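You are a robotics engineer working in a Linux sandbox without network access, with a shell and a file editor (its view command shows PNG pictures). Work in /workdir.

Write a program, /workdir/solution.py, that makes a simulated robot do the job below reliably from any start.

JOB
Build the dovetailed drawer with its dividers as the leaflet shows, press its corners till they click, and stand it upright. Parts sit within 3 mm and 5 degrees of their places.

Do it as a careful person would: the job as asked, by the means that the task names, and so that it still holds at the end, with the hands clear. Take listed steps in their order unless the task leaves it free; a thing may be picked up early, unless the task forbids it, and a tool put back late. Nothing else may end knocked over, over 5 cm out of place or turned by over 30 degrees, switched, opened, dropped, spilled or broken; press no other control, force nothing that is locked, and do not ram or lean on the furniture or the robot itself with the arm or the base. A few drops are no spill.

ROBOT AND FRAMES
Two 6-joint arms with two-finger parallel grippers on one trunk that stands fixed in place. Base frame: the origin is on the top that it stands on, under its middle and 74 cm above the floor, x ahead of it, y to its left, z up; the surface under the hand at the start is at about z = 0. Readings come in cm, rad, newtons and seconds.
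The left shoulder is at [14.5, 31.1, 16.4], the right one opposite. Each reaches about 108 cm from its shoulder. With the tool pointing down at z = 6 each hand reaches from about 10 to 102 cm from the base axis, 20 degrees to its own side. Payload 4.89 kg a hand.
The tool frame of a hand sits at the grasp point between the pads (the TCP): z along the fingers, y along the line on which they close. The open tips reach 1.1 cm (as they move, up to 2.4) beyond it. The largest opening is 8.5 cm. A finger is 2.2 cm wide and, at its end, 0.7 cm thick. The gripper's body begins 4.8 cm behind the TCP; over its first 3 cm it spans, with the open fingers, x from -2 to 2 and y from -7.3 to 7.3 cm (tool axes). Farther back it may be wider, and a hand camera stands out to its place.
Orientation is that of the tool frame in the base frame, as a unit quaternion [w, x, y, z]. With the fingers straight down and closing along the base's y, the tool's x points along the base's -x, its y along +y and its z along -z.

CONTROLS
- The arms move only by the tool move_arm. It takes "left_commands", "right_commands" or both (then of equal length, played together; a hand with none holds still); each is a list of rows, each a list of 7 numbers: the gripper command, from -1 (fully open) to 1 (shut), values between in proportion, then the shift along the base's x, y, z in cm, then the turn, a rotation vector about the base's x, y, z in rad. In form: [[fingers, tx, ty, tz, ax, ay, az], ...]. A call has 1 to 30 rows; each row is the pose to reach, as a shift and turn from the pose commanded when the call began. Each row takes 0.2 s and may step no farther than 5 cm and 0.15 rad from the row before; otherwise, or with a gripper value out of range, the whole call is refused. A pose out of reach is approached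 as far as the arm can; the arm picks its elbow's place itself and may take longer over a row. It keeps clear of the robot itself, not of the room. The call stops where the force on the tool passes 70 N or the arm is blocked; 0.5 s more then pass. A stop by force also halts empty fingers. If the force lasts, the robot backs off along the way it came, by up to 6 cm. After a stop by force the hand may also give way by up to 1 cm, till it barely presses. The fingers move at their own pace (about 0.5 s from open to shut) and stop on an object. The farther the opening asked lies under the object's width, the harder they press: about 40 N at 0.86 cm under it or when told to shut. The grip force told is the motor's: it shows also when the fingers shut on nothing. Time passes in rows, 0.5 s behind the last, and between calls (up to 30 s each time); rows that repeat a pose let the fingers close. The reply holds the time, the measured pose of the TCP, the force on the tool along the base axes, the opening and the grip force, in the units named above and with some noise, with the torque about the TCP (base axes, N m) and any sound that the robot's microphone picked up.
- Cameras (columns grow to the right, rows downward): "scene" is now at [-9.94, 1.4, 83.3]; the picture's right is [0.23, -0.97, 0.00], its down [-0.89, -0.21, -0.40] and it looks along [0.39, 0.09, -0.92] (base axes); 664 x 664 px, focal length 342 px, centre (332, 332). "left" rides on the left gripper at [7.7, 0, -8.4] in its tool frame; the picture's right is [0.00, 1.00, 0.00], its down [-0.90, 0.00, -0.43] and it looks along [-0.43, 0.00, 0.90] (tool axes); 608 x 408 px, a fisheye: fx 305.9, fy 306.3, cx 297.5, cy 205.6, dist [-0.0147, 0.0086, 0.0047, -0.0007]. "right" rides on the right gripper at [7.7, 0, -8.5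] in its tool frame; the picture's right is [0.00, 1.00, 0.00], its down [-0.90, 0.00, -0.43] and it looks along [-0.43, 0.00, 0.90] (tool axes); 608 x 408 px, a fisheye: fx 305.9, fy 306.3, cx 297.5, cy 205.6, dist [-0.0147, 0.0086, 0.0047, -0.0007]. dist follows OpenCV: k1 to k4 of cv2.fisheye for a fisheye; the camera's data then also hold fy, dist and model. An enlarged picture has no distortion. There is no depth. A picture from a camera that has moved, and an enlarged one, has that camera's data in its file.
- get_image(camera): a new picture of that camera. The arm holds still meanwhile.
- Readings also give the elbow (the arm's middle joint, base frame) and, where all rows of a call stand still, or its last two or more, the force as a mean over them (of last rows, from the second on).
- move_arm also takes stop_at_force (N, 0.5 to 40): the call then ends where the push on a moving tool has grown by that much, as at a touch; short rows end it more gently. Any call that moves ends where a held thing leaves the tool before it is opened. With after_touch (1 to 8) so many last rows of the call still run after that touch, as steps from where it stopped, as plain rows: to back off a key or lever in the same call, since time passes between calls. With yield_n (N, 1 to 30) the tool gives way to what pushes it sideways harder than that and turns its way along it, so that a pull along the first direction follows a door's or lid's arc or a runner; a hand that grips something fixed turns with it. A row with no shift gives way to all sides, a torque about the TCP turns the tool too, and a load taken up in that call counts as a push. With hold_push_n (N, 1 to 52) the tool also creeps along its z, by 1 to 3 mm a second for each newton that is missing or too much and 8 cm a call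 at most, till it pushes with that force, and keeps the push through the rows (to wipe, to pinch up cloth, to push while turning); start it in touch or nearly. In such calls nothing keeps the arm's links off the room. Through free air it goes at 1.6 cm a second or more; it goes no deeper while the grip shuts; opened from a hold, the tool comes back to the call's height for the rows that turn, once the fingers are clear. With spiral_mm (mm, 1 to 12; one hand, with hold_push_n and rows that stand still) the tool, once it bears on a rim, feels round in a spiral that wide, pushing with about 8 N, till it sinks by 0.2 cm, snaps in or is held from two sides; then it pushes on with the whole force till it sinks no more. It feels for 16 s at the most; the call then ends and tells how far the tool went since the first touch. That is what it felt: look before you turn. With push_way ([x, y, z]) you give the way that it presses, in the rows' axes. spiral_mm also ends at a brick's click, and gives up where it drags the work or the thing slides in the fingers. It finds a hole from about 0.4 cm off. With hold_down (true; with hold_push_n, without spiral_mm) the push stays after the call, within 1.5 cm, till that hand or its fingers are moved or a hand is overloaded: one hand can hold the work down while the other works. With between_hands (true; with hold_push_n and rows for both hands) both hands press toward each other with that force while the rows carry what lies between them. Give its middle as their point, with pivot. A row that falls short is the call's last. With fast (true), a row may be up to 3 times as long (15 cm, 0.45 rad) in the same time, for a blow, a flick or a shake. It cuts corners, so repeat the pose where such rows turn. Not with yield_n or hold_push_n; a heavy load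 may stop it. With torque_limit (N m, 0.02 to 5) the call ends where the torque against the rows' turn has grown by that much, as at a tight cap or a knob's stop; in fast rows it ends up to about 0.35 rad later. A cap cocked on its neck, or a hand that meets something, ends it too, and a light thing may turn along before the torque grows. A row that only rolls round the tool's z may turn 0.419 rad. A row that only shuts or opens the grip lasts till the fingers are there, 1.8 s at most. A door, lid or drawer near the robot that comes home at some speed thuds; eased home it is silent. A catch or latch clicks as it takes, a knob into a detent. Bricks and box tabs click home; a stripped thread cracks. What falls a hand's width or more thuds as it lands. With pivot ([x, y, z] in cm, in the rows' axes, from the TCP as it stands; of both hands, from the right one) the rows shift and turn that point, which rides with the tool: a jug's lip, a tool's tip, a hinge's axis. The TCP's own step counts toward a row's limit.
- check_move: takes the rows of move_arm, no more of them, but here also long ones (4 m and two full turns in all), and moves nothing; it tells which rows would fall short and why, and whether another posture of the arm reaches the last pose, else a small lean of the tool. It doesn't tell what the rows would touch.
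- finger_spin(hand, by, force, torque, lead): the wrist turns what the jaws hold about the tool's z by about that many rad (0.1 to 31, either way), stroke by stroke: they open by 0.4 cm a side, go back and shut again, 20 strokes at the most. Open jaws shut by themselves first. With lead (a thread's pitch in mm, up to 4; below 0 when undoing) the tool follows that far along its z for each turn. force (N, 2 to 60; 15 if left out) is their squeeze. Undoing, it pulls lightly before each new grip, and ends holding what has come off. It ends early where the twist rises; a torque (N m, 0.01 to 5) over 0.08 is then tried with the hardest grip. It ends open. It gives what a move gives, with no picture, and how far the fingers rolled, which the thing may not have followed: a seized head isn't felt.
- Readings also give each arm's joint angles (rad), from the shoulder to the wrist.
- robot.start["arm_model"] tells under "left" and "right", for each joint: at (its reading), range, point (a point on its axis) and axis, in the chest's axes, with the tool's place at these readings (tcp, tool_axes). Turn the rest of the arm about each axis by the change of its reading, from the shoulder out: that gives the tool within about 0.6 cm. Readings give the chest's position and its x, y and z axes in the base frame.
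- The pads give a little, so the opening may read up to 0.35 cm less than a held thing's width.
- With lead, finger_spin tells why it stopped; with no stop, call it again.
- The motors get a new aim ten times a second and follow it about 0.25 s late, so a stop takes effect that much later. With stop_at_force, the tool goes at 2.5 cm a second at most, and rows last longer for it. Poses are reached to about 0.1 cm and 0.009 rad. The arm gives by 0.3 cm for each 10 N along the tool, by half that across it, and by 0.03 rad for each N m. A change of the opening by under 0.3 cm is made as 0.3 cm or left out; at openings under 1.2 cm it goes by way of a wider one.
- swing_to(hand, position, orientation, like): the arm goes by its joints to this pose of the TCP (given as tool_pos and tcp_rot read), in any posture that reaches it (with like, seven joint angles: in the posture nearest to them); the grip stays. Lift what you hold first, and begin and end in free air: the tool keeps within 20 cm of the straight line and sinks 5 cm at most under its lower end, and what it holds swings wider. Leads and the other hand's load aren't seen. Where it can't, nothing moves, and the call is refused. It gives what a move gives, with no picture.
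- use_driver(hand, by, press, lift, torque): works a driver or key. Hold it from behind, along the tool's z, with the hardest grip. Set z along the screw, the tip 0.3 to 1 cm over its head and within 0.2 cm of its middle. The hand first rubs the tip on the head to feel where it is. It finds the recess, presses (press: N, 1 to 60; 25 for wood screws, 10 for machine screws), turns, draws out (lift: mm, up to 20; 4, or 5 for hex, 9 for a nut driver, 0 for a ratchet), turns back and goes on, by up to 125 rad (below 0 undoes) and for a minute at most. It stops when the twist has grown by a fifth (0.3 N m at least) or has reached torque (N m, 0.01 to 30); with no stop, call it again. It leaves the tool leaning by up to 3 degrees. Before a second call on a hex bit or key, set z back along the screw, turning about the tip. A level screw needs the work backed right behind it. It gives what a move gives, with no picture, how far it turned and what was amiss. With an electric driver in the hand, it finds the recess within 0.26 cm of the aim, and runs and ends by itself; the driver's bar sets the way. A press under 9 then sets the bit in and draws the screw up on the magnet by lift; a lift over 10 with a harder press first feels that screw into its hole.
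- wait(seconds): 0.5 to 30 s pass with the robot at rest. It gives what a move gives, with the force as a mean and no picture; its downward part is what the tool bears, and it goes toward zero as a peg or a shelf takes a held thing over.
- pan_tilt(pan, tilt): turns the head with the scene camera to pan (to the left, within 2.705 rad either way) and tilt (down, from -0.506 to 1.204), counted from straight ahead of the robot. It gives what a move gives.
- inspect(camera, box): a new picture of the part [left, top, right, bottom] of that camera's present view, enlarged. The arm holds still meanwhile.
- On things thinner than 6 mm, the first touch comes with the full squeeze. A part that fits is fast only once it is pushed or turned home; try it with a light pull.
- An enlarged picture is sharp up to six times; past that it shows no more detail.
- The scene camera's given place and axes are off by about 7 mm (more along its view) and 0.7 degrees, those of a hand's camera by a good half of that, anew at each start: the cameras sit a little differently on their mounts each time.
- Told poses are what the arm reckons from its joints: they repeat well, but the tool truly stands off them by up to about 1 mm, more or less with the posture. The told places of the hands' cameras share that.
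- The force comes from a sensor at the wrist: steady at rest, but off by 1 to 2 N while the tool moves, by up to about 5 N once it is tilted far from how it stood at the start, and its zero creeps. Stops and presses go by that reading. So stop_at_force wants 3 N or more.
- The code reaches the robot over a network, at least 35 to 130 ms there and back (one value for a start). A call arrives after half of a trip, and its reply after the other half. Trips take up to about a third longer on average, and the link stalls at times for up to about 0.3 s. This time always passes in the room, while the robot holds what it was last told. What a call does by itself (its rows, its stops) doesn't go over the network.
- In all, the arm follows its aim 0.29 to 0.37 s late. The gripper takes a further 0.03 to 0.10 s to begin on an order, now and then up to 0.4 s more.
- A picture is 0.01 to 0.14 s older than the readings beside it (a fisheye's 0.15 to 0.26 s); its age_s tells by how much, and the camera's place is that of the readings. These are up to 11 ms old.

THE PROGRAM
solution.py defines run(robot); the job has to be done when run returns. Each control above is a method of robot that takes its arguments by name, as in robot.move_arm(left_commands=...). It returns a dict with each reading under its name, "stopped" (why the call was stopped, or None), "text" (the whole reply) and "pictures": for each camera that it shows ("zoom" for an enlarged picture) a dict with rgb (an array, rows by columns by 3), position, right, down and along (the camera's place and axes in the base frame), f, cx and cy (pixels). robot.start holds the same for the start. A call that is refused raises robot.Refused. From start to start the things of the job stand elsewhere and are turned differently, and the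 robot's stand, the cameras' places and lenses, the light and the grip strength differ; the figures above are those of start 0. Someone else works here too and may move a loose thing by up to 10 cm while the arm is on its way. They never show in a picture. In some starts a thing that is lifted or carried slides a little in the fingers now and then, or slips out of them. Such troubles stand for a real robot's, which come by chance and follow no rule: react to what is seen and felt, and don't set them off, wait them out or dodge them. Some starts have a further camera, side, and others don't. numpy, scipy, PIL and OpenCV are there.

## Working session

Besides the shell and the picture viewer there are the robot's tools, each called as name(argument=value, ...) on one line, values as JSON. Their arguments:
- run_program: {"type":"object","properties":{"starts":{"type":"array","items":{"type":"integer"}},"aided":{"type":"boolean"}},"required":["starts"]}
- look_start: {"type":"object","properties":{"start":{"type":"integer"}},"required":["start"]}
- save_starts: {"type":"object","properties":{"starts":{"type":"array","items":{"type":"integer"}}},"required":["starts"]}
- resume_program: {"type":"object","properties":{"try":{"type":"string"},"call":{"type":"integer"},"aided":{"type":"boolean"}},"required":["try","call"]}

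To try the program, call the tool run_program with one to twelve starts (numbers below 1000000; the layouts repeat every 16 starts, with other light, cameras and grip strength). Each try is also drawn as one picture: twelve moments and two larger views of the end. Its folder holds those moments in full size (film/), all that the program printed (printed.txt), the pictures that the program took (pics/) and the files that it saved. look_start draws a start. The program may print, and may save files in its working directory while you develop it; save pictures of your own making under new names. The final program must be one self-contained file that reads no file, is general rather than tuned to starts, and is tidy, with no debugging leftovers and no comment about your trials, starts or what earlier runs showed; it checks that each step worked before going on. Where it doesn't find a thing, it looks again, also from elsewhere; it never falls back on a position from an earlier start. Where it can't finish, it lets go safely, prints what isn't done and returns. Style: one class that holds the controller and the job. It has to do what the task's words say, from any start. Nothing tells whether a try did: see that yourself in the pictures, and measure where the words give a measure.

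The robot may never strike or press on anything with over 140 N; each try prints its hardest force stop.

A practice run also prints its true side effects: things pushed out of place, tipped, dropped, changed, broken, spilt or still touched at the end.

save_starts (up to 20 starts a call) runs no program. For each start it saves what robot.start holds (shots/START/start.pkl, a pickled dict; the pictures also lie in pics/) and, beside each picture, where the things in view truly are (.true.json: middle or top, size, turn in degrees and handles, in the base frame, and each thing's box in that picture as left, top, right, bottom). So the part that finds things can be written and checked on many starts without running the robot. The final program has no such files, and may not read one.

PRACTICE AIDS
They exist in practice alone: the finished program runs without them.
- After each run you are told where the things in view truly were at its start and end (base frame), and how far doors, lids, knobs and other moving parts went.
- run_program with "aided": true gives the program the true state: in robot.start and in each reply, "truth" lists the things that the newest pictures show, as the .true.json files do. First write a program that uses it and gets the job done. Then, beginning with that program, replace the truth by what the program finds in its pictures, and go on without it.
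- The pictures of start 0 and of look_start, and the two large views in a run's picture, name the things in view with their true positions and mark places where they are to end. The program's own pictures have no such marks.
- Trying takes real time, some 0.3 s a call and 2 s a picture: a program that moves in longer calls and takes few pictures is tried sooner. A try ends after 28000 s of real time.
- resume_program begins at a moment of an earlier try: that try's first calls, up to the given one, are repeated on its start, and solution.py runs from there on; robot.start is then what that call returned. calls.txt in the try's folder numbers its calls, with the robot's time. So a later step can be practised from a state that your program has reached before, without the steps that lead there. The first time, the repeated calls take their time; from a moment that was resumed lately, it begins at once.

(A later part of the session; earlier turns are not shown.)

View /workdir/runs/042_start37/film.png

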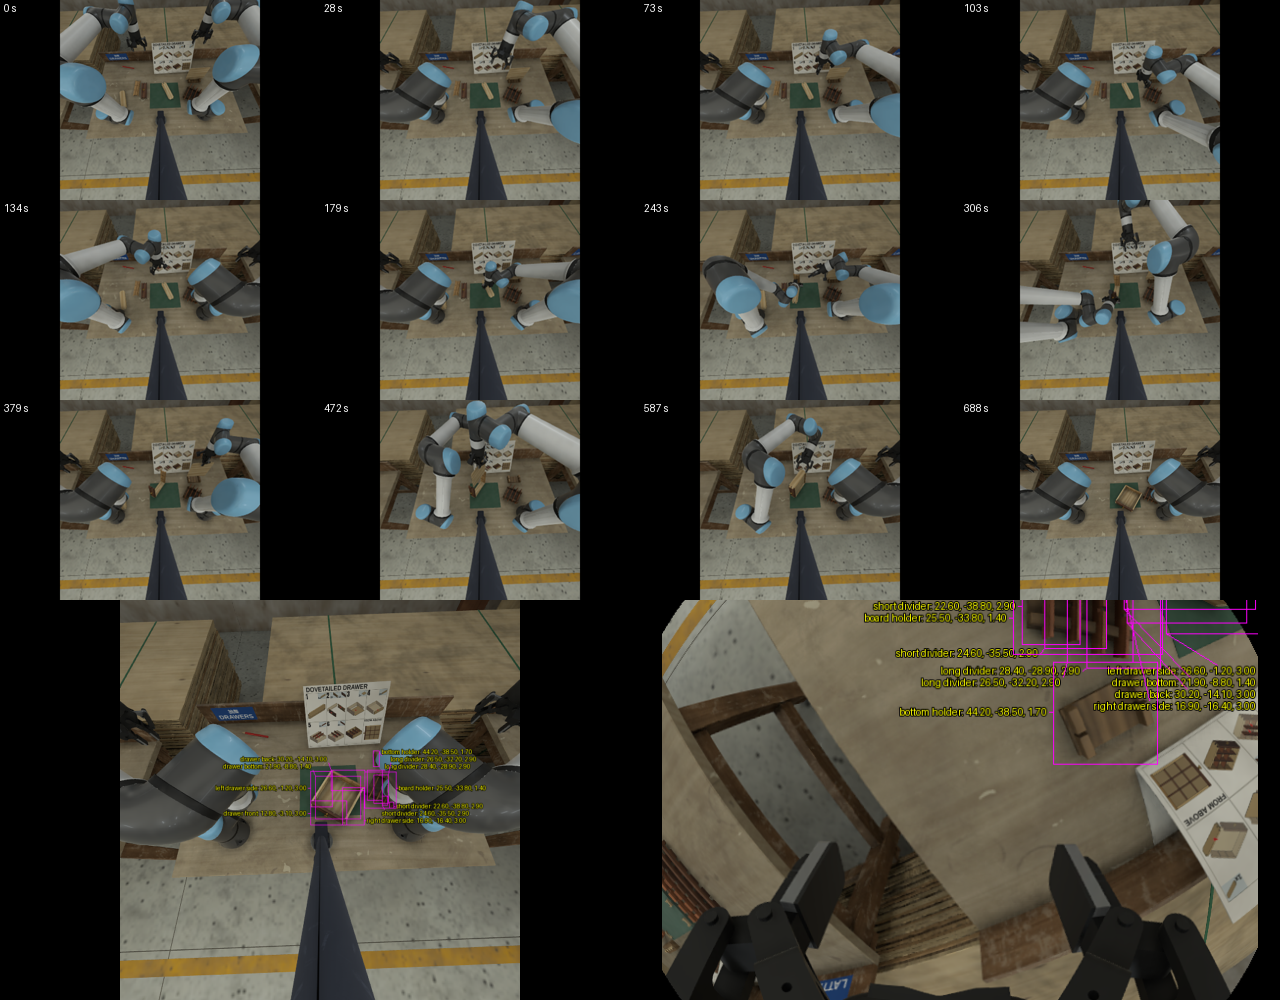

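```bash
cd /workdir && wc -l src/*.py && cat src/a_geo.py
```

```text
  519 src/a_geo.py
  183 src/b_arm.py
  116 src/c_models.py
  168 src/d_robot.py
  251 src/e_seeing.py
  201 src/f_handling.py
  206 src/g_job.py
  129 src/x_debug.py
   35 src/x_drops.py
 1808 total
import functools
import itertools
from types import SimpleNamespace as Record

import cv2
import numpy as np
from scipy import fft
from scipy.spatial import ConvexHull, KDTree
from scipy.spatial.transform import Rotation

# ---------------------------------------------------------------- rigid motions (cm, rad)

X, Y, Z = np.eye(3)
E, SAME = np.eye(6), np.eye(4)


def pose(place=(0, 0, 0), axes=None):
    matrix = np.eye(4)
    matrix[:3, 3] = place
    if axes is not None:
        matrix[:3, :3] = axes
    return matrix


def shift(x=0.0, y=0.0, z=0.0):
    return pose((x, y, z))


def turn(vector, about=(0, 0, 0)):
    """Rotation by a rotation vector about a point."""
    axes = Rotation.from_rotvec(vector).as_matrix()
    return pose(np.asarray(about) - axes @ about, axes)


def spin(axis, degrees, about=(0, 0, 0)):
    return turn(np.asarray(axis) * np.radians(degrees), about)


def inverse(matrix):
    return pose(-matrix[:3, :3].T @ matrix[:3, 3], matrix[:3, :3].T)


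def apply(matrix, points):
    return np.asarray(points, float) @ matrix[:3, :3].T + matrix[:3, 3]


def difference(start, end, point=(0, 0, 0)):
    """Shift of a body's point and turn of the body (base axes) from one pose to another."""
    angle = Rotation.from_matrix(end[:3, :3] @ start[:3, :3].T).as_rotvec()
    return np.r_[apply(end, point) - apply(start, point), angle]


def moved(matrix, step, point=(0, 0, 0)):
    """The pose after such a shift and turn."""
    return pose(step[:3]) @ turn(step[3:], apply(matrix, point)) @ matrix


def unit(vectors):
    return vectors / np.linalg.norm(vectors, axis=-1, keepdims=True)


def heading(vector):
    return np.degrees(np.arctan2(vector[1], vector[0]))


# ---------------------------------------------------------------- solids


def block(xs, ys, zs):
    return np.array(list(itertools.product(xs, ys, zs)), float)


def bulk(pieces):
    """A union of convex pieces, each given by its corners."""
    faces = [np.unique(ConvexHull(corners).equations.round(6), axis=0) for corners in pieces]
    most = max(map(len, faces))
    corners = np.vstack(pieces)
    low, high = corners.min(0), corners.max(0)
    return Record(planes=np.array([np.vstack([f, np.repeat(f[:1], most - len(f), 0)]) for f in faces]),
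                  middle=(low + high) / 2, box=block(*zip(low, high)))


def centre(body):
    return apply(body.pose, body.shape.middle)


def corners(body):
    return apply(body.pose, body.shape.box)


def distance(shape, points):
    """How far points (in the shape's frame) are outside it; an underestimate off its corners."""
    return (shape.planes[..., :3] @ points.T + shape.planes[..., 3:]).max(1).min(0)


def solid(pieces, rounded=(), outline=False, spacing=0.5):
    """A bulk with samples along its true edges, to be found in pictures; its rounded pieces have no edges."""
    shape, segments = bulk(pieces), []
    shape.planes = bulk(pieces + list(rounded)).planes
    for corners in pieces:
        hull = ConvexHull(corners)
        for i, (triangle, others) in enumerate(zip(hull.simplices, hull.neighbors)):
            for k, j in enumerate(others):
                if j > i and hull.equations[i, :3] @ hull.equations[j, :3] < 0.999:
                    segments.append(corners[np.delete(triangle, k)])
    samples = []
    for a, b in segments:
        length = np.linalg.norm(b - a)
        count = max(2, int(round(length / spacing))) if length > 0.3 else 0
        samples += [np.r_[a + (b - a) * (i + 0.5) / count, (b - a) / length, length / count / 2]
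                    for i in range(count)]
    samples = np.array(samples)
    across = unit(np.cross(samples[:, 3:6], [0.53, 0.61, 0.59]))
    filled = np.zeros(len(samples))
    for angle in (np.arange(72) + 0.3) * np.pi / 36:
        probe = samples[:, :3] + 0.01 * (np.cos(angle) * across + np.sin(angle) * np.cross(samples[:, 3:6], across))
        filled += distance(shape, probe) < 1e-5
    samples = samples[(abs(filled - 36) > 1) & (filled < 68)]
    samples = samples[np.unique(samples[:, :3].round(2), axis=0, return_index=True)[1]]
    shape.points, shape.tangents, shape.reach = samples[:, :3], samples[:, 3:6], samples[:, 6]
    shape.outline = np.full(len(samples), outline)
    return shape


def hidden(body, points, eye):
    """Which points a body, be it a solid or a set of balls, hides from the eye."""
    if len(points) > 600:
        return np.concatenate([hidden(body, half, eye) for half in np.array_split(points, 2)])
    if hasattr(body, "balls"):
        rays, centres = points - eye, body.balls[:, :3] - eye
        along = np.clip(centres @ rays.T / (rays ** 2).sum(1), 0, 1)
        return (np.linalg.norm(along[..., None] * rays - centres[:, None], axis=2) < body.balls[:, 3:]).any(0)
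    back = inverse(body.pose)
    points, eye = apply(back, points), apply(back, eye)
    normals, offsets = body.shape.planes[..., :3], body.shape.planes[..., 3:] + 0.004
    start, slope = normals @ points.T + offsets, normals @ (eye - points).T
    with np.errstate(divide="ignore", invalid="ignore"):
        crossing = -start / slope
    enter = np.where(slope < 0, crossing, 0).max(1)
    leave = np.where(slope >= 0, crossing, 1).min(1)
    return (np.maximum(enter, 0) < np.minimum(leave, 1)).any(0)


# ---------------------------------------------------------------- pictures


def project(view, points):
    local = apply(inverse(view.pose), points)
    return local[..., :2] / np.maximum(local[..., 2:], 1e-3) * view.f + view.centre


def sample(image, pixels):
    flat = pixels.reshape(len(pixels), -1, 2).astype(np.float32)
    values = cv2.remap(image, flat[..., 0], flat[..., 1], cv2.INTER_LINEAR, borderMode=cv2.BORDER_REPLICATE)
    return values.reshape(pixels.shape[:-1] + image.shape[2:])


def visible_edges(view, body, scenery):
    """The edge samples of a body that the view shows: place, pixel, pixel normal, pixel half length."""
    shape = body.shape
    points = apply(body.pose, shape.points)
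    pixels = project(view, points)
    ends = project(view, points + shape.tangents @ body.pose[:3, :3].T * shape.reach[:, None]) - pixels
    reach = np.linalg.norm(ends, axis=1)
    depth = apply(inverse(view.pose), points)[:, 2]
    keep = (depth > 3) & (reach > 1) & (pixels > 6).all(1) & (pixels < np.array(view.image.shape[1::-1]) - 7).all(1)
    if shape.outline.any():
        sight = shape.points - apply(inverse(body.pose), view.pose[:3, 3])
        keep &= ~shape.outline | (distance(shape, shape.points + 0.05 * unit(sight)) > 0)
    for other in [body] + [b for b in scenery if b is not body] + view.screens:
        index = np.flatnonzero(keep)
        keep[index] = ~hidden(other, points[index], view.pose[:3, 3])
    normals = ends[keep][:, ::-1] * [1, -1] / reach[keep, None]
    return Record(points=points[keep], pixels=pixels[keep], normals=normals, reach=reach[keep],
                  scale=view.f / depth[keep], index=np.flatnonzero(keep), kind=abs(shape.tangents[keep]).argmax(1))


def balance(kinds):
    """Weights that keep a part's many long edges from drowning its few cross edges."""
    return 1 / np.sqrt(np.bincount(kinds)[kinds] + 10)


def edge_profiles(view, edges, span):
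    """Colour contrast across each edge sample, for pixel offsets from -span to span."""
    offsets = np.arange(-span - 1, span + 2)
    along = edges.normals[:, ::-1] * [-1, 1] * np.minimum(edges.reach, 14)[:, None] * 0.85
    grid = (edges.pixels[:, None, None] + offsets[:, None, None] * edges.normals[:, None, None]
            + np.linspace(-1, 1, 11)[:, None] * along[:, None, None])
    colours = sample(view.image, grid).mean(2)
    return np.linalg.norm(colours[:, 2:] - colours[:, :-2], axis=2)


def match_edges(view, edges, radius):
    """Offset (px) and trust of the picture edge that best answers each sample within the radius (cm)."""
    window = np.maximum(radius * edges.scale, 2.0)[:, None]
    span = int(min(window.max(), 40)) + 4
    contrast = edge_profiles(view, edges, span)
    offsets = np.arange(-span + 1, span)
    left, middle, right = contrast[:, :-2], contrast[:, 1:-1], contrast[:, 2:]
    peaks = (middle >= left) & (middle > right) & (abs(offsets) <= window + 0.5)
    merit = peaks * np.sqrt(middle) * np.exp(-(offsets / window) ** 2)
    rows, best = np.arange(len(merit)), merit.argmax(1)
    left, middle, right = left[rows, best], middle[rows, best], right[rows, best]
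    found = offsets[best] + 0.5 * (left - right) / np.minimum(left - 2 * middle + right, -1e-6)
    floor = np.percentile(contrast, 25, axis=1)
    strength = np.maximum(middle - floor - view.grain, 0) * (merit[rows, best] > 0)
    return np.clip(found, -span, span), strength ** 2 / (strength ** 2 + (3 * view.grain) ** 2)


def lonely(edge_sets):
    """Trust in each sample: low where another edge runs close beside it and blurs into it."""
    pixels, normals, reach = (np.concatenate([getattr(e, k) for e in edge_sets]) for k in ("pixels", "normals", "reach"))
    near = KDTree(pixels).query(pixels, list(range(1, 13)))[1].clip(0, len(pixels) - 1)
    across = abs(np.einsum("ijk,ik->ij", pixels[near] - pixels[:, None], normals))
    along = abs(np.einsum("ijk,ik->ij", pixels[near] - pixels[:, None], normals[:, ::-1] * [-1, 1]))
    parallel = abs(np.einsum("ijk,ik->ij", normals[near], normals)) > 0.9
    close = ((across > 0.7) & (across < 4.5) & (along < reach[near] + 1) & parallel).any(1)
    return np.split(np.where(close, 0.08, 1.0), np.cumsum([len(edges.reach) for edges in edge_sets])[:-1])


def fit(views, bodies, scenery=(), radii=(0.2, 0.12, 0.07, 0.05), mounts=()):
    """Moves the bodies (and the cameras, within their own doubt) till their edges lie on the pictures' edges.

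    Bodies, stances and mounts each have a pose and a doubt: the spread of shift and turn, in their own axes,
    about where they are on entry.  Each body is left with the share of its edges that were found."""
    stances = list({id(v.stance): v.stance for v in views}.values())
    unknowns = list(bodies) + stances + list(mounts)
    slot = {id(u): slice(6 * i, 6 * i + 6) for i, u in enumerate(unknowns)}
    pivots = [b.shape.middle for b in bodies] + [np.zeros(3)] * (len(unknowns) - len(bodies))
    priors = [getattr(u, "told", u.pose) for u in unknowns]
    everything = list(bodies) + list(scenery)

    def levers(points, gradient, pivot):
        return np.hstack([gradient, np.cross(points - pivot, gradient)])

    for radius in radii:
        rows, errors, trusts, spreads, owners = [], [], [], [], []
        for view in views:
            view.pose = view.stance.pose @ view.mount.pose
            sets = [visible_edges(view, body, everything) for body in bodies]
            for number, (body, edges, clear) in enumerate(zip(bodies, sets, lonely(sets))):
                if len(edges.points) == 0:
                    continue
                found, trust = match_edges(view, edges, radius)
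                slant = np.einsum("ij,ij->i", edges.normals, edges.pixels - view.centre) / view.f
                gradient = np.c_[edges.normals, -slant] @ view.pose[:3, :3].T * edges.scale[:, None]
                row = np.zeros((len(found), 6 * len(unknowns)))
                row[:, slot[id(body)]] = levers(edges.points, gradient, centre(body))
                row[:, slot[id(view.stance)]] = -levers(edges.points, gradient, view.stance.pose[:3, 3])
                if id(view.mount) in slot:
                    local = levers(edges.points, gradient, view.pose[:3, 3]).reshape(-1, 2, 3)
                    row[:, slot[id(view.mount)]] = -(local @ view.stance.pose[:3, :3]).reshape(-1, 6)
                rows.append(row)
                errors.append(found)
                trusts.append(np.c_[trust, clear])
                spreads.append(np.c_[np.hypot(0.6, 0.012 * edges.scale), np.hypot(0.5, 0.3 * radius * edges.scale)])
                owners.append(np.c_[np.full(len(found), number), edges.kind])
        if not rows:
            for body in bodies:
                body.share, body.seen = 0.0, 0
            return
        rows, errors, trusts, spreads, owners = map(np.concatenate, (rows, errors, trusts, spreads, owners))
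        belief, pull = np.zeros((rows.shape[1],) * 2), np.zeros(rows.shape[1])
        for unknown, pivot, prior in zip(unknowns, pivots, priors):
            axes = np.kron(np.eye(2), prior[:3, :3])
            k = slot[id(unknown)]
            belief[k, k] = axes @ np.diag(np.asarray(unknown.doubt, float) ** -2) @ axes.T
            pull[k] = belief[k, k] @ difference(unknown.pose, prior, pivot)
        step = np.zeros(rows.shape[1])
        for loose in (3, 2, 1, 1, 1):
            inlier = 1 / (1 + ((errors - rows @ step) / (loose * spreads[:, 1])) ** 2) ** 2
            weighted = rows.T * (trusts.prod(1) * inlier / spreads[:, 0] ** 2)
            information = weighted @ rows + belief
            step = np.linalg.solve(information, weighted @ errors + pull)
        for unknown, pivot in zip(unknowns, pivots):
            unknown.pose = moved(unknown.pose, step[slot[id(unknown)]], pivot)
    for view in views:
        view.pose = view.stance.pose @ view.mount.pose
    good = (abs(errors - rows @ step) < 2 * spreads[:, 1]) * trusts[:, 0]
    spread = np.sqrt(np.diag(np.linalg.inv(information)))
    for number, body in enumerate(bodies):
        mine = owners[:, 0] == number
        body.seen = int(mine.sum())
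        body.share = float(np.average(good[mine], weights=balance(owners[mine, 1]))) if body.seen else 0.0
        body.spread = spread[slot[id(body)]]


def refit(views, body, scenery, radii, slide=0.5, mounts=()):
    """Fits a body that rests on the table: it may slide and turn there, but hardly rise or tilt."""
    upright = abs(body.pose[2, :3]) > 0.7
    body.told = body.pose
    body.doubt = np.r_[np.where(upright, 0.02, slide), np.where(upright, slide / 10, 0.015 if body.stand else 0.004)]
    fit(views, [body], scenery, radii, mounts)


def edge_maps(view, sigma):
    """How clearly each pixel shows an edge, at this blur; a map for each of twelve directions, one below the other."""
    octave = round(2 * np.log2(max(sigma, 0.8))) / 2
    if octave not in view.maps:
        smooth = cv2.GaussianBlur(view.image, (0, 0), 2 ** octave)
        dx, dy = (cv2.Sobel(smooth, cv2.CV_32F, *order) * (2 ** octave / 4) for order in ((1, 0), (0, 1)))
        xx, xy, yy = (np.einsum("ijk,ijk->ij", a, b) * view.mask for a, b in ((dx, dx), (dx, dy), (dy, dy)))
        angles = np.arange(12, dtype=np.float32)[:, None, None] * np.pi / 6
        aligned = np.sqrt(np.maximum(1.5 * (xx - yy) * np.cos(angles) + 3 * xy * np.sin(angles) - (xx + yy) / 2, 0))
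        aligned /= aligned + 12
        view.maps[octave] = np.vstack(np.uint8(128.5 + 127 * (aligned - aligned.mean(0))))
    return view.maps[octave]


def search(views, body, steps, scenery=(), blur=0.1, samples=250):
    """Moves a body by the one of the steps (shift and turn, base axes) that lays its edges on the most contrast."""
    score, middle = np.zeros(len(steps)), centre(body)
    turns = Rotation.from_rotvec(steps[:, 3:]).as_matrix()
    for view in views:
        edges = visible_edges(view, body, scenery)
        if len(edges.points) == 0:
            continue
        pick = slice(None, None, len(edges.points) // samples + 1)
        maps, size = edge_maps(view, 0.5 * blur * np.median(edges.scale)), np.array(view.mask.shape[::-1])
        rows = np.round(np.angle(edges.normals[pick] @ [1, 1j]) * 12 / np.pi) % 12 * size[1]
        weights = balance(edges.kind)[pick] * pick.step
        lens = np.c_[np.eye(3, 2) * view.f, np.r_[view.centre, 1]] @ view.pose[:3, :3].T
        motions = lens @ np.dstack([turns, middle + steps[:, :3] - view.pose[:3, 3]])
        points = np.c_[edges.points[pick] - middle, np.ones(len(rows))].T.astype(np.float32)
        for k in range(0, len(steps), 2000):
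            x, y, depth = (motions[k:k + 2000].astype(np.float32) @ points).transpose(1, 0, 2)
            x, y = (x / depth).clip(0, size[0] - 1), (y / depth).clip(0, size[1] - 1) + rows
            score[k:k + 2000] += (cv2.remap(maps, np.float32(x), np.float32(y), cv2.INTER_LINEAR) - 128.0) @ weights
    body.pose = moved(body.pose, steps[score.argmax()], body.shape.middle)
    return score.max()


def framed(view, points):
    """Which points lie in the picture with no arm before them."""
    pixels = project(view, points)
    inside = (pixels > 6).all(1) & (pixels < np.array(view.image.shape[1::-1]) - 7).all(1)
    for screen in view.screens:
        inside[inside] = ~hidden(screen, points[inside], view.pose[:3, 3])
    return inside


def masked(view, known):
    """The view without what it shows of the known bodies."""
    mask = view.mask.copy()
    for body in known:
        outline = project(view, apply(body.pose, body.shape.points))
        cv2.fillConvexPoly(mask, cv2.convexHull(outline.clip(-3000, 3000).astype(np.int32)), 0)
    return Record(**{**vars(view), "mask": cv2.erode(mask, np.ones((9, 9))), "maps": {}})


def unexplained(view, known):
    """The view without the edges of the known bodies."""
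    mask = view.mask.copy()
    for body in known:
        edges = visible_edges(view, body, known)
        half = edges.normals[:, ::-1] * [-1, 1] * edges.reach[:, None]
        cv2.polylines(mask, np.stack([edges.pixels - half, edges.pixels + half], 1).round().astype(np.int32), False, 0, 7)
    return Record(**{**vars(view), "mask": mask, "maps": {}})


def sighted(view, height):
    """The point at this height in the middle of the picture."""
    eye = view.pose[:3, 3]
    sight = view.pose[:3, :3] @ np.r_[np.divide(view.mask.shape[::-1], 2) - view.centre, view.f]
    return eye + sight * (height - eye[2]) / sight[2]


def table_grid(view, height, size, pitch):
    xs, ys = sighted(view, 0)[:2, None] + (np.arange(size) - size // 2) * pitch
    return np.stack(np.meshgrid(xs, ys, height, indexing="ij"), -1)[:, :, 0]


def scan(view, body):
    """Likely places and turns (score, middle, yaw) of a low body: its level edges are correlated with those of
    the picture as laid out flat at their height."""
    size, pitch = 256, 0.28
    shape, middle = body.shape, centre(body)
    points, tangents = apply(body.pose, shape.points), shape.tangents @ body.pose[:3, :3].T
    level = (abs(tangents[:, 2]) < 0.1) & ~hidden(body, points, middle + 45 * Z)
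    places = (points - middle) @ [1, 1j, 0]
    weights = (tangents @ [1, 1j, 0]) ** 2 * shape.reach * balance(abs(shape.tangents).argmax(1))
    layers, guesses, grid = [], [], table_grid(view, middle[2], size, pitch)
    for height in np.unique(points[level, 2].round()):
        layer = level & (points[:, 2].round() == height)
        pixels = project(view, table_grid(view, points[layer, 2].mean(), size, pitch))
        plan = cv2.GaussianBlur(sample(view.image, pixels), (0, 0), 0.8)
        field = -((cv2.Sobel(plan, cv2.CV_32F, 0, 1) + 1j * cv2.Sobel(plan, cv2.CV_32F, 1, 0)) ** 2).sum(2)
        field *= sample(view.mask, pixels) / (abs(field) + 30 * np.sqrt(abs(field)) + 1)
        layers.append((layer, fft.fft2(field.astype(np.complex64))))
    for yaw in range(0, 360, 3):
        twist, product = np.exp(1j * np.radians(yaw)), 0
        for layer, spectrum in layers:
            cells, template = places[layer] * twist / pitch, np.zeros((size, size), np.complex64)
            np.add.at(template, (cells.real.round().astype(int), cells.imag.round().astype(int)),
                      weights[layer] * twist ** 2)
            product = product + spectrum * fft.fft2(template).conj()
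        score = fft.ifft2(product).real.copy()
        for _ in range(2):
            i, j = np.unravel_index(score.argmax(), score.shape)
            guesses.append((score[i, j], grid[i, j], yaw))
            cv2.circle(score, (int(j), int(i)), 9, 0, -1)
    return guesses


def sweep(view, body):
    """Likely places and turns (score, middle, yaw) of a tall body, whose looks change from place to place."""
    middle, steps, guesses = centre(body), lattice((E[0], 7.8, 0.6), (E[1], 7.8, 0.6)), []
    for dx, dy, yaw in itertools.product((-15, 0, 15), (-15, 0, 15), range(0, 360, 6)):
        probe = Record(shape=body.shape, pose=slid(body, sighted(view, middle[2]) + (dx, dy, 0), yaw))
        guesses.append((search([view], probe, steps, blur=0.6, samples=120), centre(probe), yaw))
    return guesses


def slid(body, middle, yaw):
    """The body's pose with its middle moved there and turned by so many degrees about the upright."""
    return pose(middle - centre(body)) @ spin(Z, yaw, centre(body)) @ body.pose


def candidates(views, body, known, count=12):
    """The likeliest distinct poses of a body in any of the views, each with its view."""
    finder = sweep if corners(body)[:, 2].max() > 8 else scan
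    guesses = [(*guess, view) for view in views for guess in finder(masked(view, known), body)]
    chosen = []
    for _, middle, yaw, view in sorted(guesses, key=lambda guess: -guess[0]):
        if len(chosen) < count and all(view is not seen or np.linalg.norm(middle - other) > 2.5
                                       or np.cos(np.radians(yaw - angle)) < 0.9 for other, angle, seen in chosen):
            chosen.append((middle, yaw, view))
    return [(slid(body, middle, yaw), view) for middle, yaw, view in chosen]


def rests(body):
    """Poses in which a fallen board may lie: rolled about its length, on the table or on top of something."""
    level = pose(axes=np.roll(np.eye(3), -np.ptp(body.shape.box, axis=0).argmax(), 0))
    for roll, height in itertools.product(range(0, 360, 45), (0, 2.5, 5)):
        rolled = spin(X, roll) @ level
        yield Record(shape=body.shape, pose=shift(z=height - apply(rolled, body.shape.points)[:, 2].min()) @ rolled)


def wander(views, body, eye, scenery, dice):
    """Moves a body, as seen from the eye, in depth and tilt till all the views agree; gives their support."""
    ray, along = unit(centre(body) - eye), body.pose[:3, np.ptp(body.shape.box, axis=0).argmax()]
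    across = unit(np.cross(ray, along))
    ways = np.zeros((6, 6))
    ways[:3, :3], ways[3:, 3:] = (1.3 * ray, 0.8 * along, 0.25 * across), (0.2 * across, 0.3 * along, 0.02 * ray)
    for scale in (1, 0.7, 0.5, 0.35, 0.2):
        support = search(views, body, dice.normal(size=(1000, 6)) @ ways * scale, scenery, 0.7 * scale, 120)
    return support


def green_sheet(view):
    """The outline on the table around the large green patches in the view; None if there are none."""
    grid = table_grid(view, 0.2, 200, 0.4)
    pixels = project(view, grid)
    red, green, blue = np.moveaxis(sample(view.image, pixels), 2, 0)
    patches = np.uint8((green > 1.2 * red) & (green > 1.03 * blue) & (sample(view.mask, pixels) > 0.5))
    count, labels, stats, _ = cv2.connectedComponentsWithStats(cv2.morphologyEx(patches, cv2.MORPH_OPEN, np.ones((5, 5))))
    large = [label for label in range(1, count) if stats[label, cv2.CC_STAT_AREA] > 300]
    return cv2.convexHull(np.float32(grid[np.isin(labels, large), :2]))[:, 0] if large else None


def unslide(views, body, tool, scenery, far):
    """Moves a held body within the plane of the pads to where the views show it."""
    x, y, z = tool[:3, :3].T
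    for halves, pitches, blur in (((far, far, far / 5), (0.25, 0.25, 0.025), 0.3), ((0.5, 0.5, 0.05), (0.06, 0.06, 0.006), 0.08)):
        slides = np.r_[x, 0, 0, 0], np.r_[z, 0, 0, 0], np.r_[np.cross(y, centre(body) - tool[:3, 3]), y]
        search(views, body, lattice(*zip(slides, halves, pitches)), scenery, blur)


def lattice(*axes):
    """All sums of steps along the given (direction of six numbers, half range, pitch)."""
    steps = np.zeros((1, 6))
    for direction, half, pitch in axes:
        count = int(round(half / pitch))
        steps = (steps[:, None] + np.outer(np.arange(-count, count + 1) * pitch, direction)).reshape(-1, 6)
    return steps


def stance_doubt(spread):
    return [spread] * 3 + [spread / 35] * 3


def make_view(picture, mount, spread):
    """A picture with its camera, whose told place may be off by `spread` cm on top of the mount's error."""
    smooth = cv2.GaussianBlur(picture["rgb"].astype(np.float32), (0, 0), 0.8)
    band = cv2.blur(smooth, (9, 1))
    grain = np.percentile(np.linalg.norm(band[2:] - band[:-2], axis=2), 50)
    told, mask = camera_pose(picture), np.pad(np.ones(np.subtract(smooth.shape[:2], 6), np.float32), 3)
    return Record(image=smooth, stance=Record(pose=told, told=told, doubt=stance_doubt(spread)), mount=mount,
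                  pose=told @ mount.pose, f=picture["f"], centre=np.array([picture["cx"], picture["cy"]]) - 0.5,
                  grain=max(1.5 * grain, 1.2), screens=[], mask=mask, maps={})


def camera_pose(picture):
    axes = Rotation.from_matrix(np.c_[picture["right"], picture["down"], picture["along"]]).as_matrix()
    return pose(picture["position"], axes)


def union(members):
    """One solid out of several, each given with its pose."""
    most = max(shape.planes.shape[1] for shape, _ in members)
    planes = [np.pad(shape.planes @ inverse(place), ((0, 0), (0, most - shape.planes.shape[1]), (0, 0)), "edge")
              for shape, place in members]
    box = np.vstack([apply(place, shape.box) for shape, place in members])
    return Record(planes=np.vstack(planes), box=block(*zip(box.min(0), box.max(0))), middle=(box.min(0) + box.max(0)) / 2,
                  points=np.vstack([apply(place, shape.points) for shape, place in members]),
                  tangents=np.vstack([shape.tangents @ place[:3, :3].T for shape, place in members]),
                  reach=np.concatenate([shape.reach for shape, _ in members]),
                  outline=np.concatenate([shape.outline for shape, _ in members]))


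def together(bodies):
    """One body out of several."""
    return Record(shape=union([(body.shape, body.pose) for body in bodies]), pose=SAME)


def lengthwise(body):
    """The level direction in which a resting body is longest."""
    axis = body.pose[:3, (np.ptp(body.shape.box, axis=0) * (abs(body.pose[2, :3]) < 0.5)).argmax()]
    return unit(axis * [1, 1, 0])
```

```bash
cd /workdir && cat src/b_arm.py src/c_models.py
```

```text
# ---------------------------------------------------------------- the arms

HANDS = ("left", "right")
OTHER = {"left": "right", "right": "left"}
UPPER_ARM, FOREARM, WRIST_OFFSET, WRIST, HAND = 42.5, 39.2, 13.4, 10.0, 24.2
DOWN = pose(axes=np.diag([-1.0, 1.0, -1.0]))


def tool_pose(place, yaw=0.0, lean=0.0):
    """Fingers down, then leaning by `lean` degrees towards the heading `yaw`; the camera is on the other side."""
    return pose(place) @ spin(Z, yaw) @ spin(Y, -lean) @ DOWN


def make_arm(start, hand):
    model = start["arm_model"][hand]
    chest = pose(start["chest position"], np.array(start["chest axes"]).T)
    return Record(base=apply(chest, model["point"][0]), side=1 if hand == "left" else -1,
                  limits=np.array(model["range"])[[0, 1, 3, 4, 5, 6]])


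def joints_for(arm, tool):
    """The joint angles, elbow up, that put the tool at a pose; None if there are none."""
    wrist = tool[:3, 3] - HAND * tool[:3, 2] - arm.base
    radius = np.hypot(*wrist[:2])
    if radius < WRIST_OFFSET + 1:
        return None
    azimuth = np.arctan2(wrist[1], wrist[0]) + arm.side * np.arcsin(WRIST_OFFSET / radius)
    out, across = np.array([[np.cos(azimuth), np.sin(azimuth), 0], [-np.sin(azimuth), np.cos(azimuth), 0]])
    link = np.cross(tool[:3, 2], across)
    link /= np.linalg.norm(link)
    ahead, up = (wrist - WRIST * link) @ np.c_[out, Z]
    cosine = (ahead ** 2 + up ** 2 - UPPER_ARM ** 2 - FOREARM ** 2) / (2 * UPPER_ARM * FOREARM)
    if abs(cosine) > 1:
        return None
    elbow = np.arccos(cosine)
    shoulder = np.arctan2(ahead, up) - np.arctan2(FOREARM * np.sin(elbow), UPPER_ARM + FOREARM * cosine)
    return np.array([-arm.side * azimuth, shoulder, elbow, shoulder + elbow + np.arctan2(link[2], link @ out),
                     np.arccos(-arm.side * tool[:3, 2] @ across),
                     arm.side * np.arctan2(-link @ tool[:3, 1], -link @ tool[:3, 0])])


def posture(arm, joints):
    """The tool's pose, and the corners of the arm's centre line from the base to the wrist."""
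    azimuth, shoulder, elbow, pitch, tilt, roll = joints * [-arm.side, 1, 1, 1, 1, arm.side]
    out, across = np.array([[np.cos(azimuth), np.sin(azimuth), 0], [-np.sin(azimuth), np.cos(azimuth), 0]])
    pitch -= shoulder + elbow
    link, offset = np.cos(pitch) * out + np.sin(pitch) * Z, -arm.side * WRIST_OFFSET * across
    corners = np.cumsum([arm.base, offset, UPPER_ARM * (np.sin(shoulder) * out + np.cos(shoulder) * Z), -offset,
                         FOREARM * (np.sin(shoulder + elbow) * out + np.cos(shoulder + elbow) * Z), offset, WRIST * link], 0)
    along = np.sin(tilt) * np.cross(across, link) - arm.side * np.cos(tilt) * across
    x = np.sin(roll) * np.cross(along, link) - np.cos(roll) * link
    return pose(corners[-1] + HAND * along, np.c_[x, np.cross(along, x), along]), corners


def tip_reach(opening):
    """How far the fingertips stand out beyond the TCP."""
    return np.sqrt(5.7 ** 2 - max(opening / 2 - 0.63, 0) ** 2) - 3.3


@functools.lru_cache(None)
def gripper(opening):
    tip, half = tip_reach(opening), opening / 2
    pieces = [block((-3.8, 3.8), (-4.3, 4.3), (-14.2, -6.3)), block((-2, 2), (-3.7, 3.7), (-6.3, -4.8))]
    for s in (-1, 1):
        root = block((-1.5, 1.5), (s * (half - 0.05), s * (half + 2.2)), [tip - 3.8])
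        pieces += [np.vstack([root, block((-1.2, 1.2), (s * (half - 0.05), s * (half + 0.9)), [tip + 0.1])]),
                   np.vstack([root, block((-2, 2), (s * 0.5, s * 6.5), [-6.5])])]
    return bulk(pieces)


def beads(start, end, radius, count=4):
    """Balls (centre and radius) along a line."""
    balls = np.full((count, 4), float(radius))
    balls[:, :3] = start + np.arange(count)[:, None] * np.subtract(end, start) / (count - 1)
    return balls


def finger_balls(opening):
    tip, half = tip_reach(opening), opening / 2
    return np.vstack([[(-0.6, s * (half + 0.35), tip - 0.55, 0.55), (0.6, s * (half + 0.35), tip - 0.55, 0.55),
                       (0, s * (half + 0.3), tip - 2, 1.1), (0, s * (half + 0.6), tip - 3.3, 1.2),
                       (0, s * (half + 0.8), tip - 4.8, 2), (0, s * (half / 2 + 2.8), -6, 2)] for s in (-1, 1)])


def hand_balls(tool, opening):
    """Balls that fill a hand, by its sections."""
    sections = dict(camera=beads((7.7, 0, -9.5), (4.5, 0, -11.5), 2.8, 2), palm=beads((0, 0, -9), (0, 0, -18), 4.3),
                    fingers=finger_balls(opening))
    return {name: np.c_[apply(tool, balls[:, :3]), balls[:, 3]] for name, balls in sections.items()}


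def arm_balls(arm, joints, opening):
    """Balls that fill an arm, by its sections."""
    tool, c = posture(arm, joints)
    lateral, link, along = (c[1] - c[0]) / WRIST_OFFSET, (c[6] - c[5]) / WRIST, tool[:3, 2]
    return Record(root=np.vstack([beads(c[0] - 14 * Z, c[0] + 2 * Z, 6, 5),
                                  beads(c[1] - 9.6 * lateral, c[1] + 2.4 * lateral, 6),
                                  beads(c[1] + 0.4 * lateral, c[2] + 0.4 * lateral, 5, 13)]),
                  forearm=np.vstack([beads(c[2], c[3] - 3 * lateral, 6.5, 3), beads(c[3], c[4], 4.5, 8)]),
                  wrist=np.vstack([beads(c[4] - 1.3 * lateral, c[5] - 0.7 * lateral, 4),
                                   beads(c[5] - link, c[6] + link, 4), beads(c[6] - 2 * along, c[6] + 6 * along, 4, 3)]),
                  **hand_balls(tool, opening))


def gap(balls, others):
    """For each ball, its gap to the nearest of the others."""
    return (np.linalg.norm(balls[:, None, :3] - others[:, :3], axis=2) - others[:, 3]).min(1) - balls[:, 3]


def clearance(balls, body):
    if hasattr(body, "balls"):
        return gap(balls, body.balls)
    return distance(body.shape, apply(inverse(body.pose), balls[:, :3])) - balls[:, 3]


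POLE = np.vstack([beads((0, 0, 2), (0, 0, 7), 5, 2), beads((-3.7, 0, 10), (-15.7, 0, 70), 1.2, 25)])


def pinch(point, yaw, lean, width):
    """The tool pose whose fingertips, shut on this width, reach down to the point with their lower corners."""
    aside = 1.1 * np.clip(lean / 45, -1, 1)
    lift = (1.1 - abs(aside)) * abs(np.sin(np.radians(lean)))
    return shift(z=lift) @ tool_pose(point, yaw, lean) @ shift(x=-aside, z=-tip_reach(width))


@functools.lru_cache(None)
def pinches(width, bite):
    """Pinches from above on a board that lies along x, each with its distance from the middle."""
    return [(pinch((offset, 0, -bite), yaw, lean, width), abs(offset))
            for yaw in (0, 180) for lean in range(-45, 46, 15) for offset in (0, 1.5, -1.5, 3, -3, 5, -5, 7, -7)]


def holds(part):
    """All the ways to pinch a board, in its own frame."""
    low, high = part.shape.points.min(0), part.shape.points.max(0)
    size = high - low
    for (along, across, up), sign in itertools.product(itertools.permutations(range(3)), (1, -1)):
        if size[along] > 15 and size[across] < 6:
            y, z = np.eye(3)[across], sign * np.eye(3)[up]
            face = pose((low + high + z * size) / 2, np.c_[np.cross(y, z), y, z])
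            for tool, offset in pinches(size[across], min(part.bite, size[up] - 0.12)):
                yield Record(tool=face @ tool, offset=offset, up=z, width=size[across], opening=size[across] + part.slack)


def squeezed(grip, shape):
    """A part's pose in the tool's frame once the pads have set it square and midway between them."""
    axis = abs(grip[1, :3]).argmax()
    grip = turn(np.cross(grip[:3, axis] * np.sign(grip[1, axis]), Y)) @ grip
    return shift(y=-apply(grip, (shape.points.min(0) + shape.points.max(0)) / 2)[1]) @ grip


def slack_doubt(grip):
    """How a held part may lie otherwise than thought, in its own axes: the pads leave it three ways."""
    closing = abs(grip[1, :3]) > 0.7
    return np.r_[np.where(closing, 0.08, 0.3), np.where(closing, 0.04, 0.008)]


def roomiest(options):
    """Of the options, each a cost, its gaps and a choice, the one whose least gap most outweighs its cost.
    Gives that gap and the choice, which is None if all are too tight."""
    best, result = -np.inf, (-np.inf, None)
    for cost, gaps, choice in sorted(options, key=lambda option: option[0]):
        for spare in itertools.accumulate(gaps, min, initial=2.0):
            if spare < 0.2 or spare - cost <= best:
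                break
        else:
            best, result = spare - cost, (spare, choice)
    return result


def between(start, goal, pace):
    """Evenly spaced poses after the start, up to the goal, no more than `pace` cm apart."""
    step = difference(start, goal)
    count = int(np.ceil(max(np.linalg.norm(step[:3]) / pace, np.linalg.norm(step[3:]) / 0.1) - 1e-6))
    return [moved(start, step * (i + 1) / count) for i in range(count)]


def swing(arm, start, goal):
    """Tool poses after the start, up to the goal, as the joints turn evenly."""
    probes = [posture(arm, joints)[0] for joints in np.linspace(start, goal, 5)]
    longest = max(max(np.linalg.norm(step[:3]) / 3.0, np.linalg.norm(step[3:]) / 0.11)
                  for step in map(difference, probes, probes[1:]))
    return [posture(arm, joints)[0] for joints in np.linspace(start, goal, int(4 * longest) + 2)[1:]]
# ---------------------------------------------------------------- the parts
# Drawer frame: x from front to back, y from its underside to its open top, z from its left side to its right.

HEIGHT, WIDTH, INSIDE, THICK = 5.6, 18.9, 9.3, 1.0
GROOVE, GROOVE_DEPTH, PLAY = (0.94, 1.43), 0.42, 0.03
BOTTOM_Y = sum(GROOVE) / 2
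CLICKS = 3  # back, front and right side each click once as their corners come home
DADOS, DADO_WIDTH, SLOTS = (WIDTH / 2 - 2.89, WIDTH / 2 + 2.89), 0.67, (-3.2, 3.2)
FRONT = Record(way=-1, thick=1.4, flare=0.2, tails=((0.82, 2.32), (3.28, 4.78)))
BACK = Record(way=1, thick=1.0, flare=0.19, tails=((0.815, 4.585),))
TIPPING_GRASP = tool_pose((INSIDE + BACK.thick / 2, HEIGHT - 1.9, WIDTH / 2), -90, 45) @ shift(z=-tip_reach(BACK.thick))
FOOTPRINT = block(np.linspace(-INSIDE - 2.4, INSIDE + 1, 12), np.linspace(-WIDTH, HEIGHT, 12), [1])


def side_pieces(outer, inner):
    floor = inner + np.sign(outer - inner) * GROOVE_DEPTH
    xs = (PLAY - INSIDE, INSIDE - PLAY)
    pieces = [block(xs, (0, HEIGHT), (outer, floor)), block(xs, (0, GROOVE[0]), (floor, inner)),
              block(xs, (GROOVE[1], HEIGHT), (floor, inner))]
    for wall in (FRONT, BACK):
        for low, high in wall.tails:
            tip = block([wall.way * (INSIDE + wall.thick)], (low - wall.flare, high + wall.flare), (outer, inner))
            pieces.append(np.vstack([block([wall.way * xs[1]], (low, high), (outer, inner)), tip]))
    return pieces


def wall_pieces(wall):
    def depth(*values):
        return [wall.way * (INSIDE + value) for value in values]

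    zs = (THICK, WIDTH - THICK)
    pieces = [block(depth(GROOVE_DEPTH, wall.thick), (0, HEIGHT), zs), block(depth(0, GROOVE_DEPTH), (0, GROOVE[0]), zs)]
    cuts = [zs[0]] + [z + s * DADO_WIDTH / 2 for z in DADOS for s in (-1, 1)] + [zs[1]]
    pieces += [block(depth(0, GROOVE_DEPTH), (GROOVE[1], HEIGHT), cuts[i:i + 2]) for i in (0, 2, 4)]
    sockets = [(y + s * PLAY, y + s * (PLAY + wall.flare)) for tail in wall.tails for y, s in zip(tail, (-1, 1))]
    cuts = [(0, 0)] + sockets + [(HEIGHT, HEIGHT)]
    for low, high in zip(cuts[::2], cuts[1::2]):
        for root, tip, way in ((zs[0], 0, 1), (zs[1], WIDTH, -1)):
            pieces.append(np.vstack([block(depth(d), (low[k] + ease, high[k] - ease), levels)
                                     for ease, levels in ((0, (root, tip + way * 0.12)), (0.12, [tip]))
                                     for k, d in enumerate((ease, wall.thick - ease))]))
    return pieces


def knob_piece():
    angles = np.arange(8) * np.pi / 4
    return np.array([[-INSIDE - d, 2.95 + 0.95 * np.cos(a), WIDTH / 2 + 0.95 * np.sin(a)]
                     for a in angles for d in (1.4, 3.0)])


def bottom_pieces():
    def plate(x, z, half):
        return block((-x, x), (BOTTOM_Y - half, BOTTOM_Y + half), (WIDTH / 2 - z, WIDTH / 2 + z))

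    return [np.vstack([plate(8.85, 8.4, 0.2), plate(9.08, 8.4, 0.09), plate(9.05, 8.85, 0.08)]),
            np.vstack([plate(9.45, 7.0, 0.2), plate(9.26, 8.4, 0.2), plate(9.65, 7.38, 0.09), plate(9.46, 8.4, 0.09)])]


def divider_pieces(half, slots, solid_half):
    """Own frame: x along it, y across it, z up from its lower edge."""
    def bar(xs, low, high):
        return np.vstack([block(xs, (-0.3, 0.3), (low + 0.1 * (low == 0), high - 0.1 * (high == 3.8))),
                          block(xs, (-0.2, 0.2), (low, high))])

    cuts = [-half] + [x + s * 0.34 for x in slots for s in (-1, 1)] + [half]
    return [bar(cuts[i:i + 2], *(solid_half if i % 2 else (0, 3.8))) for i in range(5)]


def stand_pieces(half, top):
    """A holder for boards that stand along its x."""
    return [block((-7, 7), (-half, half), (0, 1))] + [block((s * 5, s * 6.6), (-half, half), (1, top)) for s in (-1, 1)]


def make_parts():
    """All things by name, each lying as it does in the kit.  To be fitted, a part is held across its own y.

    sure: share of its edges that proves it is found; bite: how far the fingertips go over it at the most;
    slack: how much wider than it the fingers open;
    seats: its possible poses in the drawer; ready: height above the seat just before it engages;
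    keys: points that have to meet; sights: good directions, in its own frame, to watch that from."""
    def sights(x, y, z):
        return unit(block((-x, x), (-y, y), [z]))

    def wall(kind, rounded, place, sure):
        x = kind.way * (INSIDE + kind.thick / 2)
        return Record(shape=solid(wall_pieces(kind), rounded), pose=place @ spin(Y, 90), sure=sure, slack=1.2,
                      keys=np.array([(x, HEIGHT / 2, 1), (x, HEIGHT / 2, 6)]), sights=sights(0, 0.9, 0.45))

    def divider(shape, y, seat):
        return Record(shape=shape, pose=shift(0, y, 1), sure=0.55, slack=1.8, ready=4.6,
                      seats=[seat, seat @ spin(Z, 180)], keys=block(shape.box[[0, -1], 0], [0], [0]),
                      sights=sights(0, 0.8, 0.6), stand="rack")

    long = solid(divider_pieces(9.65, SLOTS, (0, 1.9)))
    short = solid(divider_pieces(8.4, np.subtract(DADOS, WIDTH / 2), (1.9, 3.8)))
    along = shift(y=BOTTOM_Y + 0.2) @ spin(X, -90)
    across = shift(z=WIDTH / 2) @ along @ spin(Z, 90)
    parts = {
        "left side": Record(shape=solid(side_pieces(0, THICK)), pose=SAME, sure=0.78),
        "back": wall(BACK, [], shift(z=INSIDE + BACK.thick), 0.78),
        "front": wall(FRONT, [knob_piece()], shift(z=-INSIDE), 0.55),
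        "bottom": Record(shape=solid(bottom_pieces(), outline=True), pose=shift(0, -BOTTOM_Y, 0.4), sure=0.5, bite=3,
                         slack=3.6, seats=[SAME, spin(Z, 180, (0, BOTTOM_Y, 0))], ready=17.9, stand="holder",
                         keys=block((-9.4, 9.4), [BOTTOM_Y], [1]), sights=sights(0.62, 0.28, 0.7)),
        "right side": Record(shape=solid(side_pieces(WIDTH, WIDTH - THICK)), pose=shift(z=THICK - WIDTH), sure=0.78,
                             keys=block((-10, 10), [HEIGHT / 2], [WIDTH - 0.5]), sights=sights(0, 0.94, 0.34)),
        "first long divider": divider(long, 5.7, shift(z=DADOS[0]) @ along),
        "second long divider": divider(long, 1.9, shift(z=DADOS[1]) @ along),
        "first short divider": divider(short, -1.9, shift(x=SLOTS[0]) @ across),
        "second short divider": divider(short, -5.7, shift(x=SLOTS[1]) @ across),
        "rack": Record(shape=solid(stand_pieces(8, 2.8)), pose=SAME, sure=0.55, stand="rack"),
        "holder": Record(shape=solid(stand_pieces(4, 3.4)), pose=SAME, sure=0.45, stand="holder"),
        "leaflet": Record(shape=solid([np.vstack([block((-9.65, 9.65), (-21, 21), [0]), block([3.75], (-21, 21), [26.5])])],
                                      spacing=1), pose=SAME, sure=0.5)}
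    usual = dict(stand=None, lost=True, fallen=False, tries=0, bite=1.7, slack=1.6, seats=[SAME], ready=1.4)
    return {name: Record(**{**usual, "name": name, **vars(part)}) for name, part in parts.items()}
```

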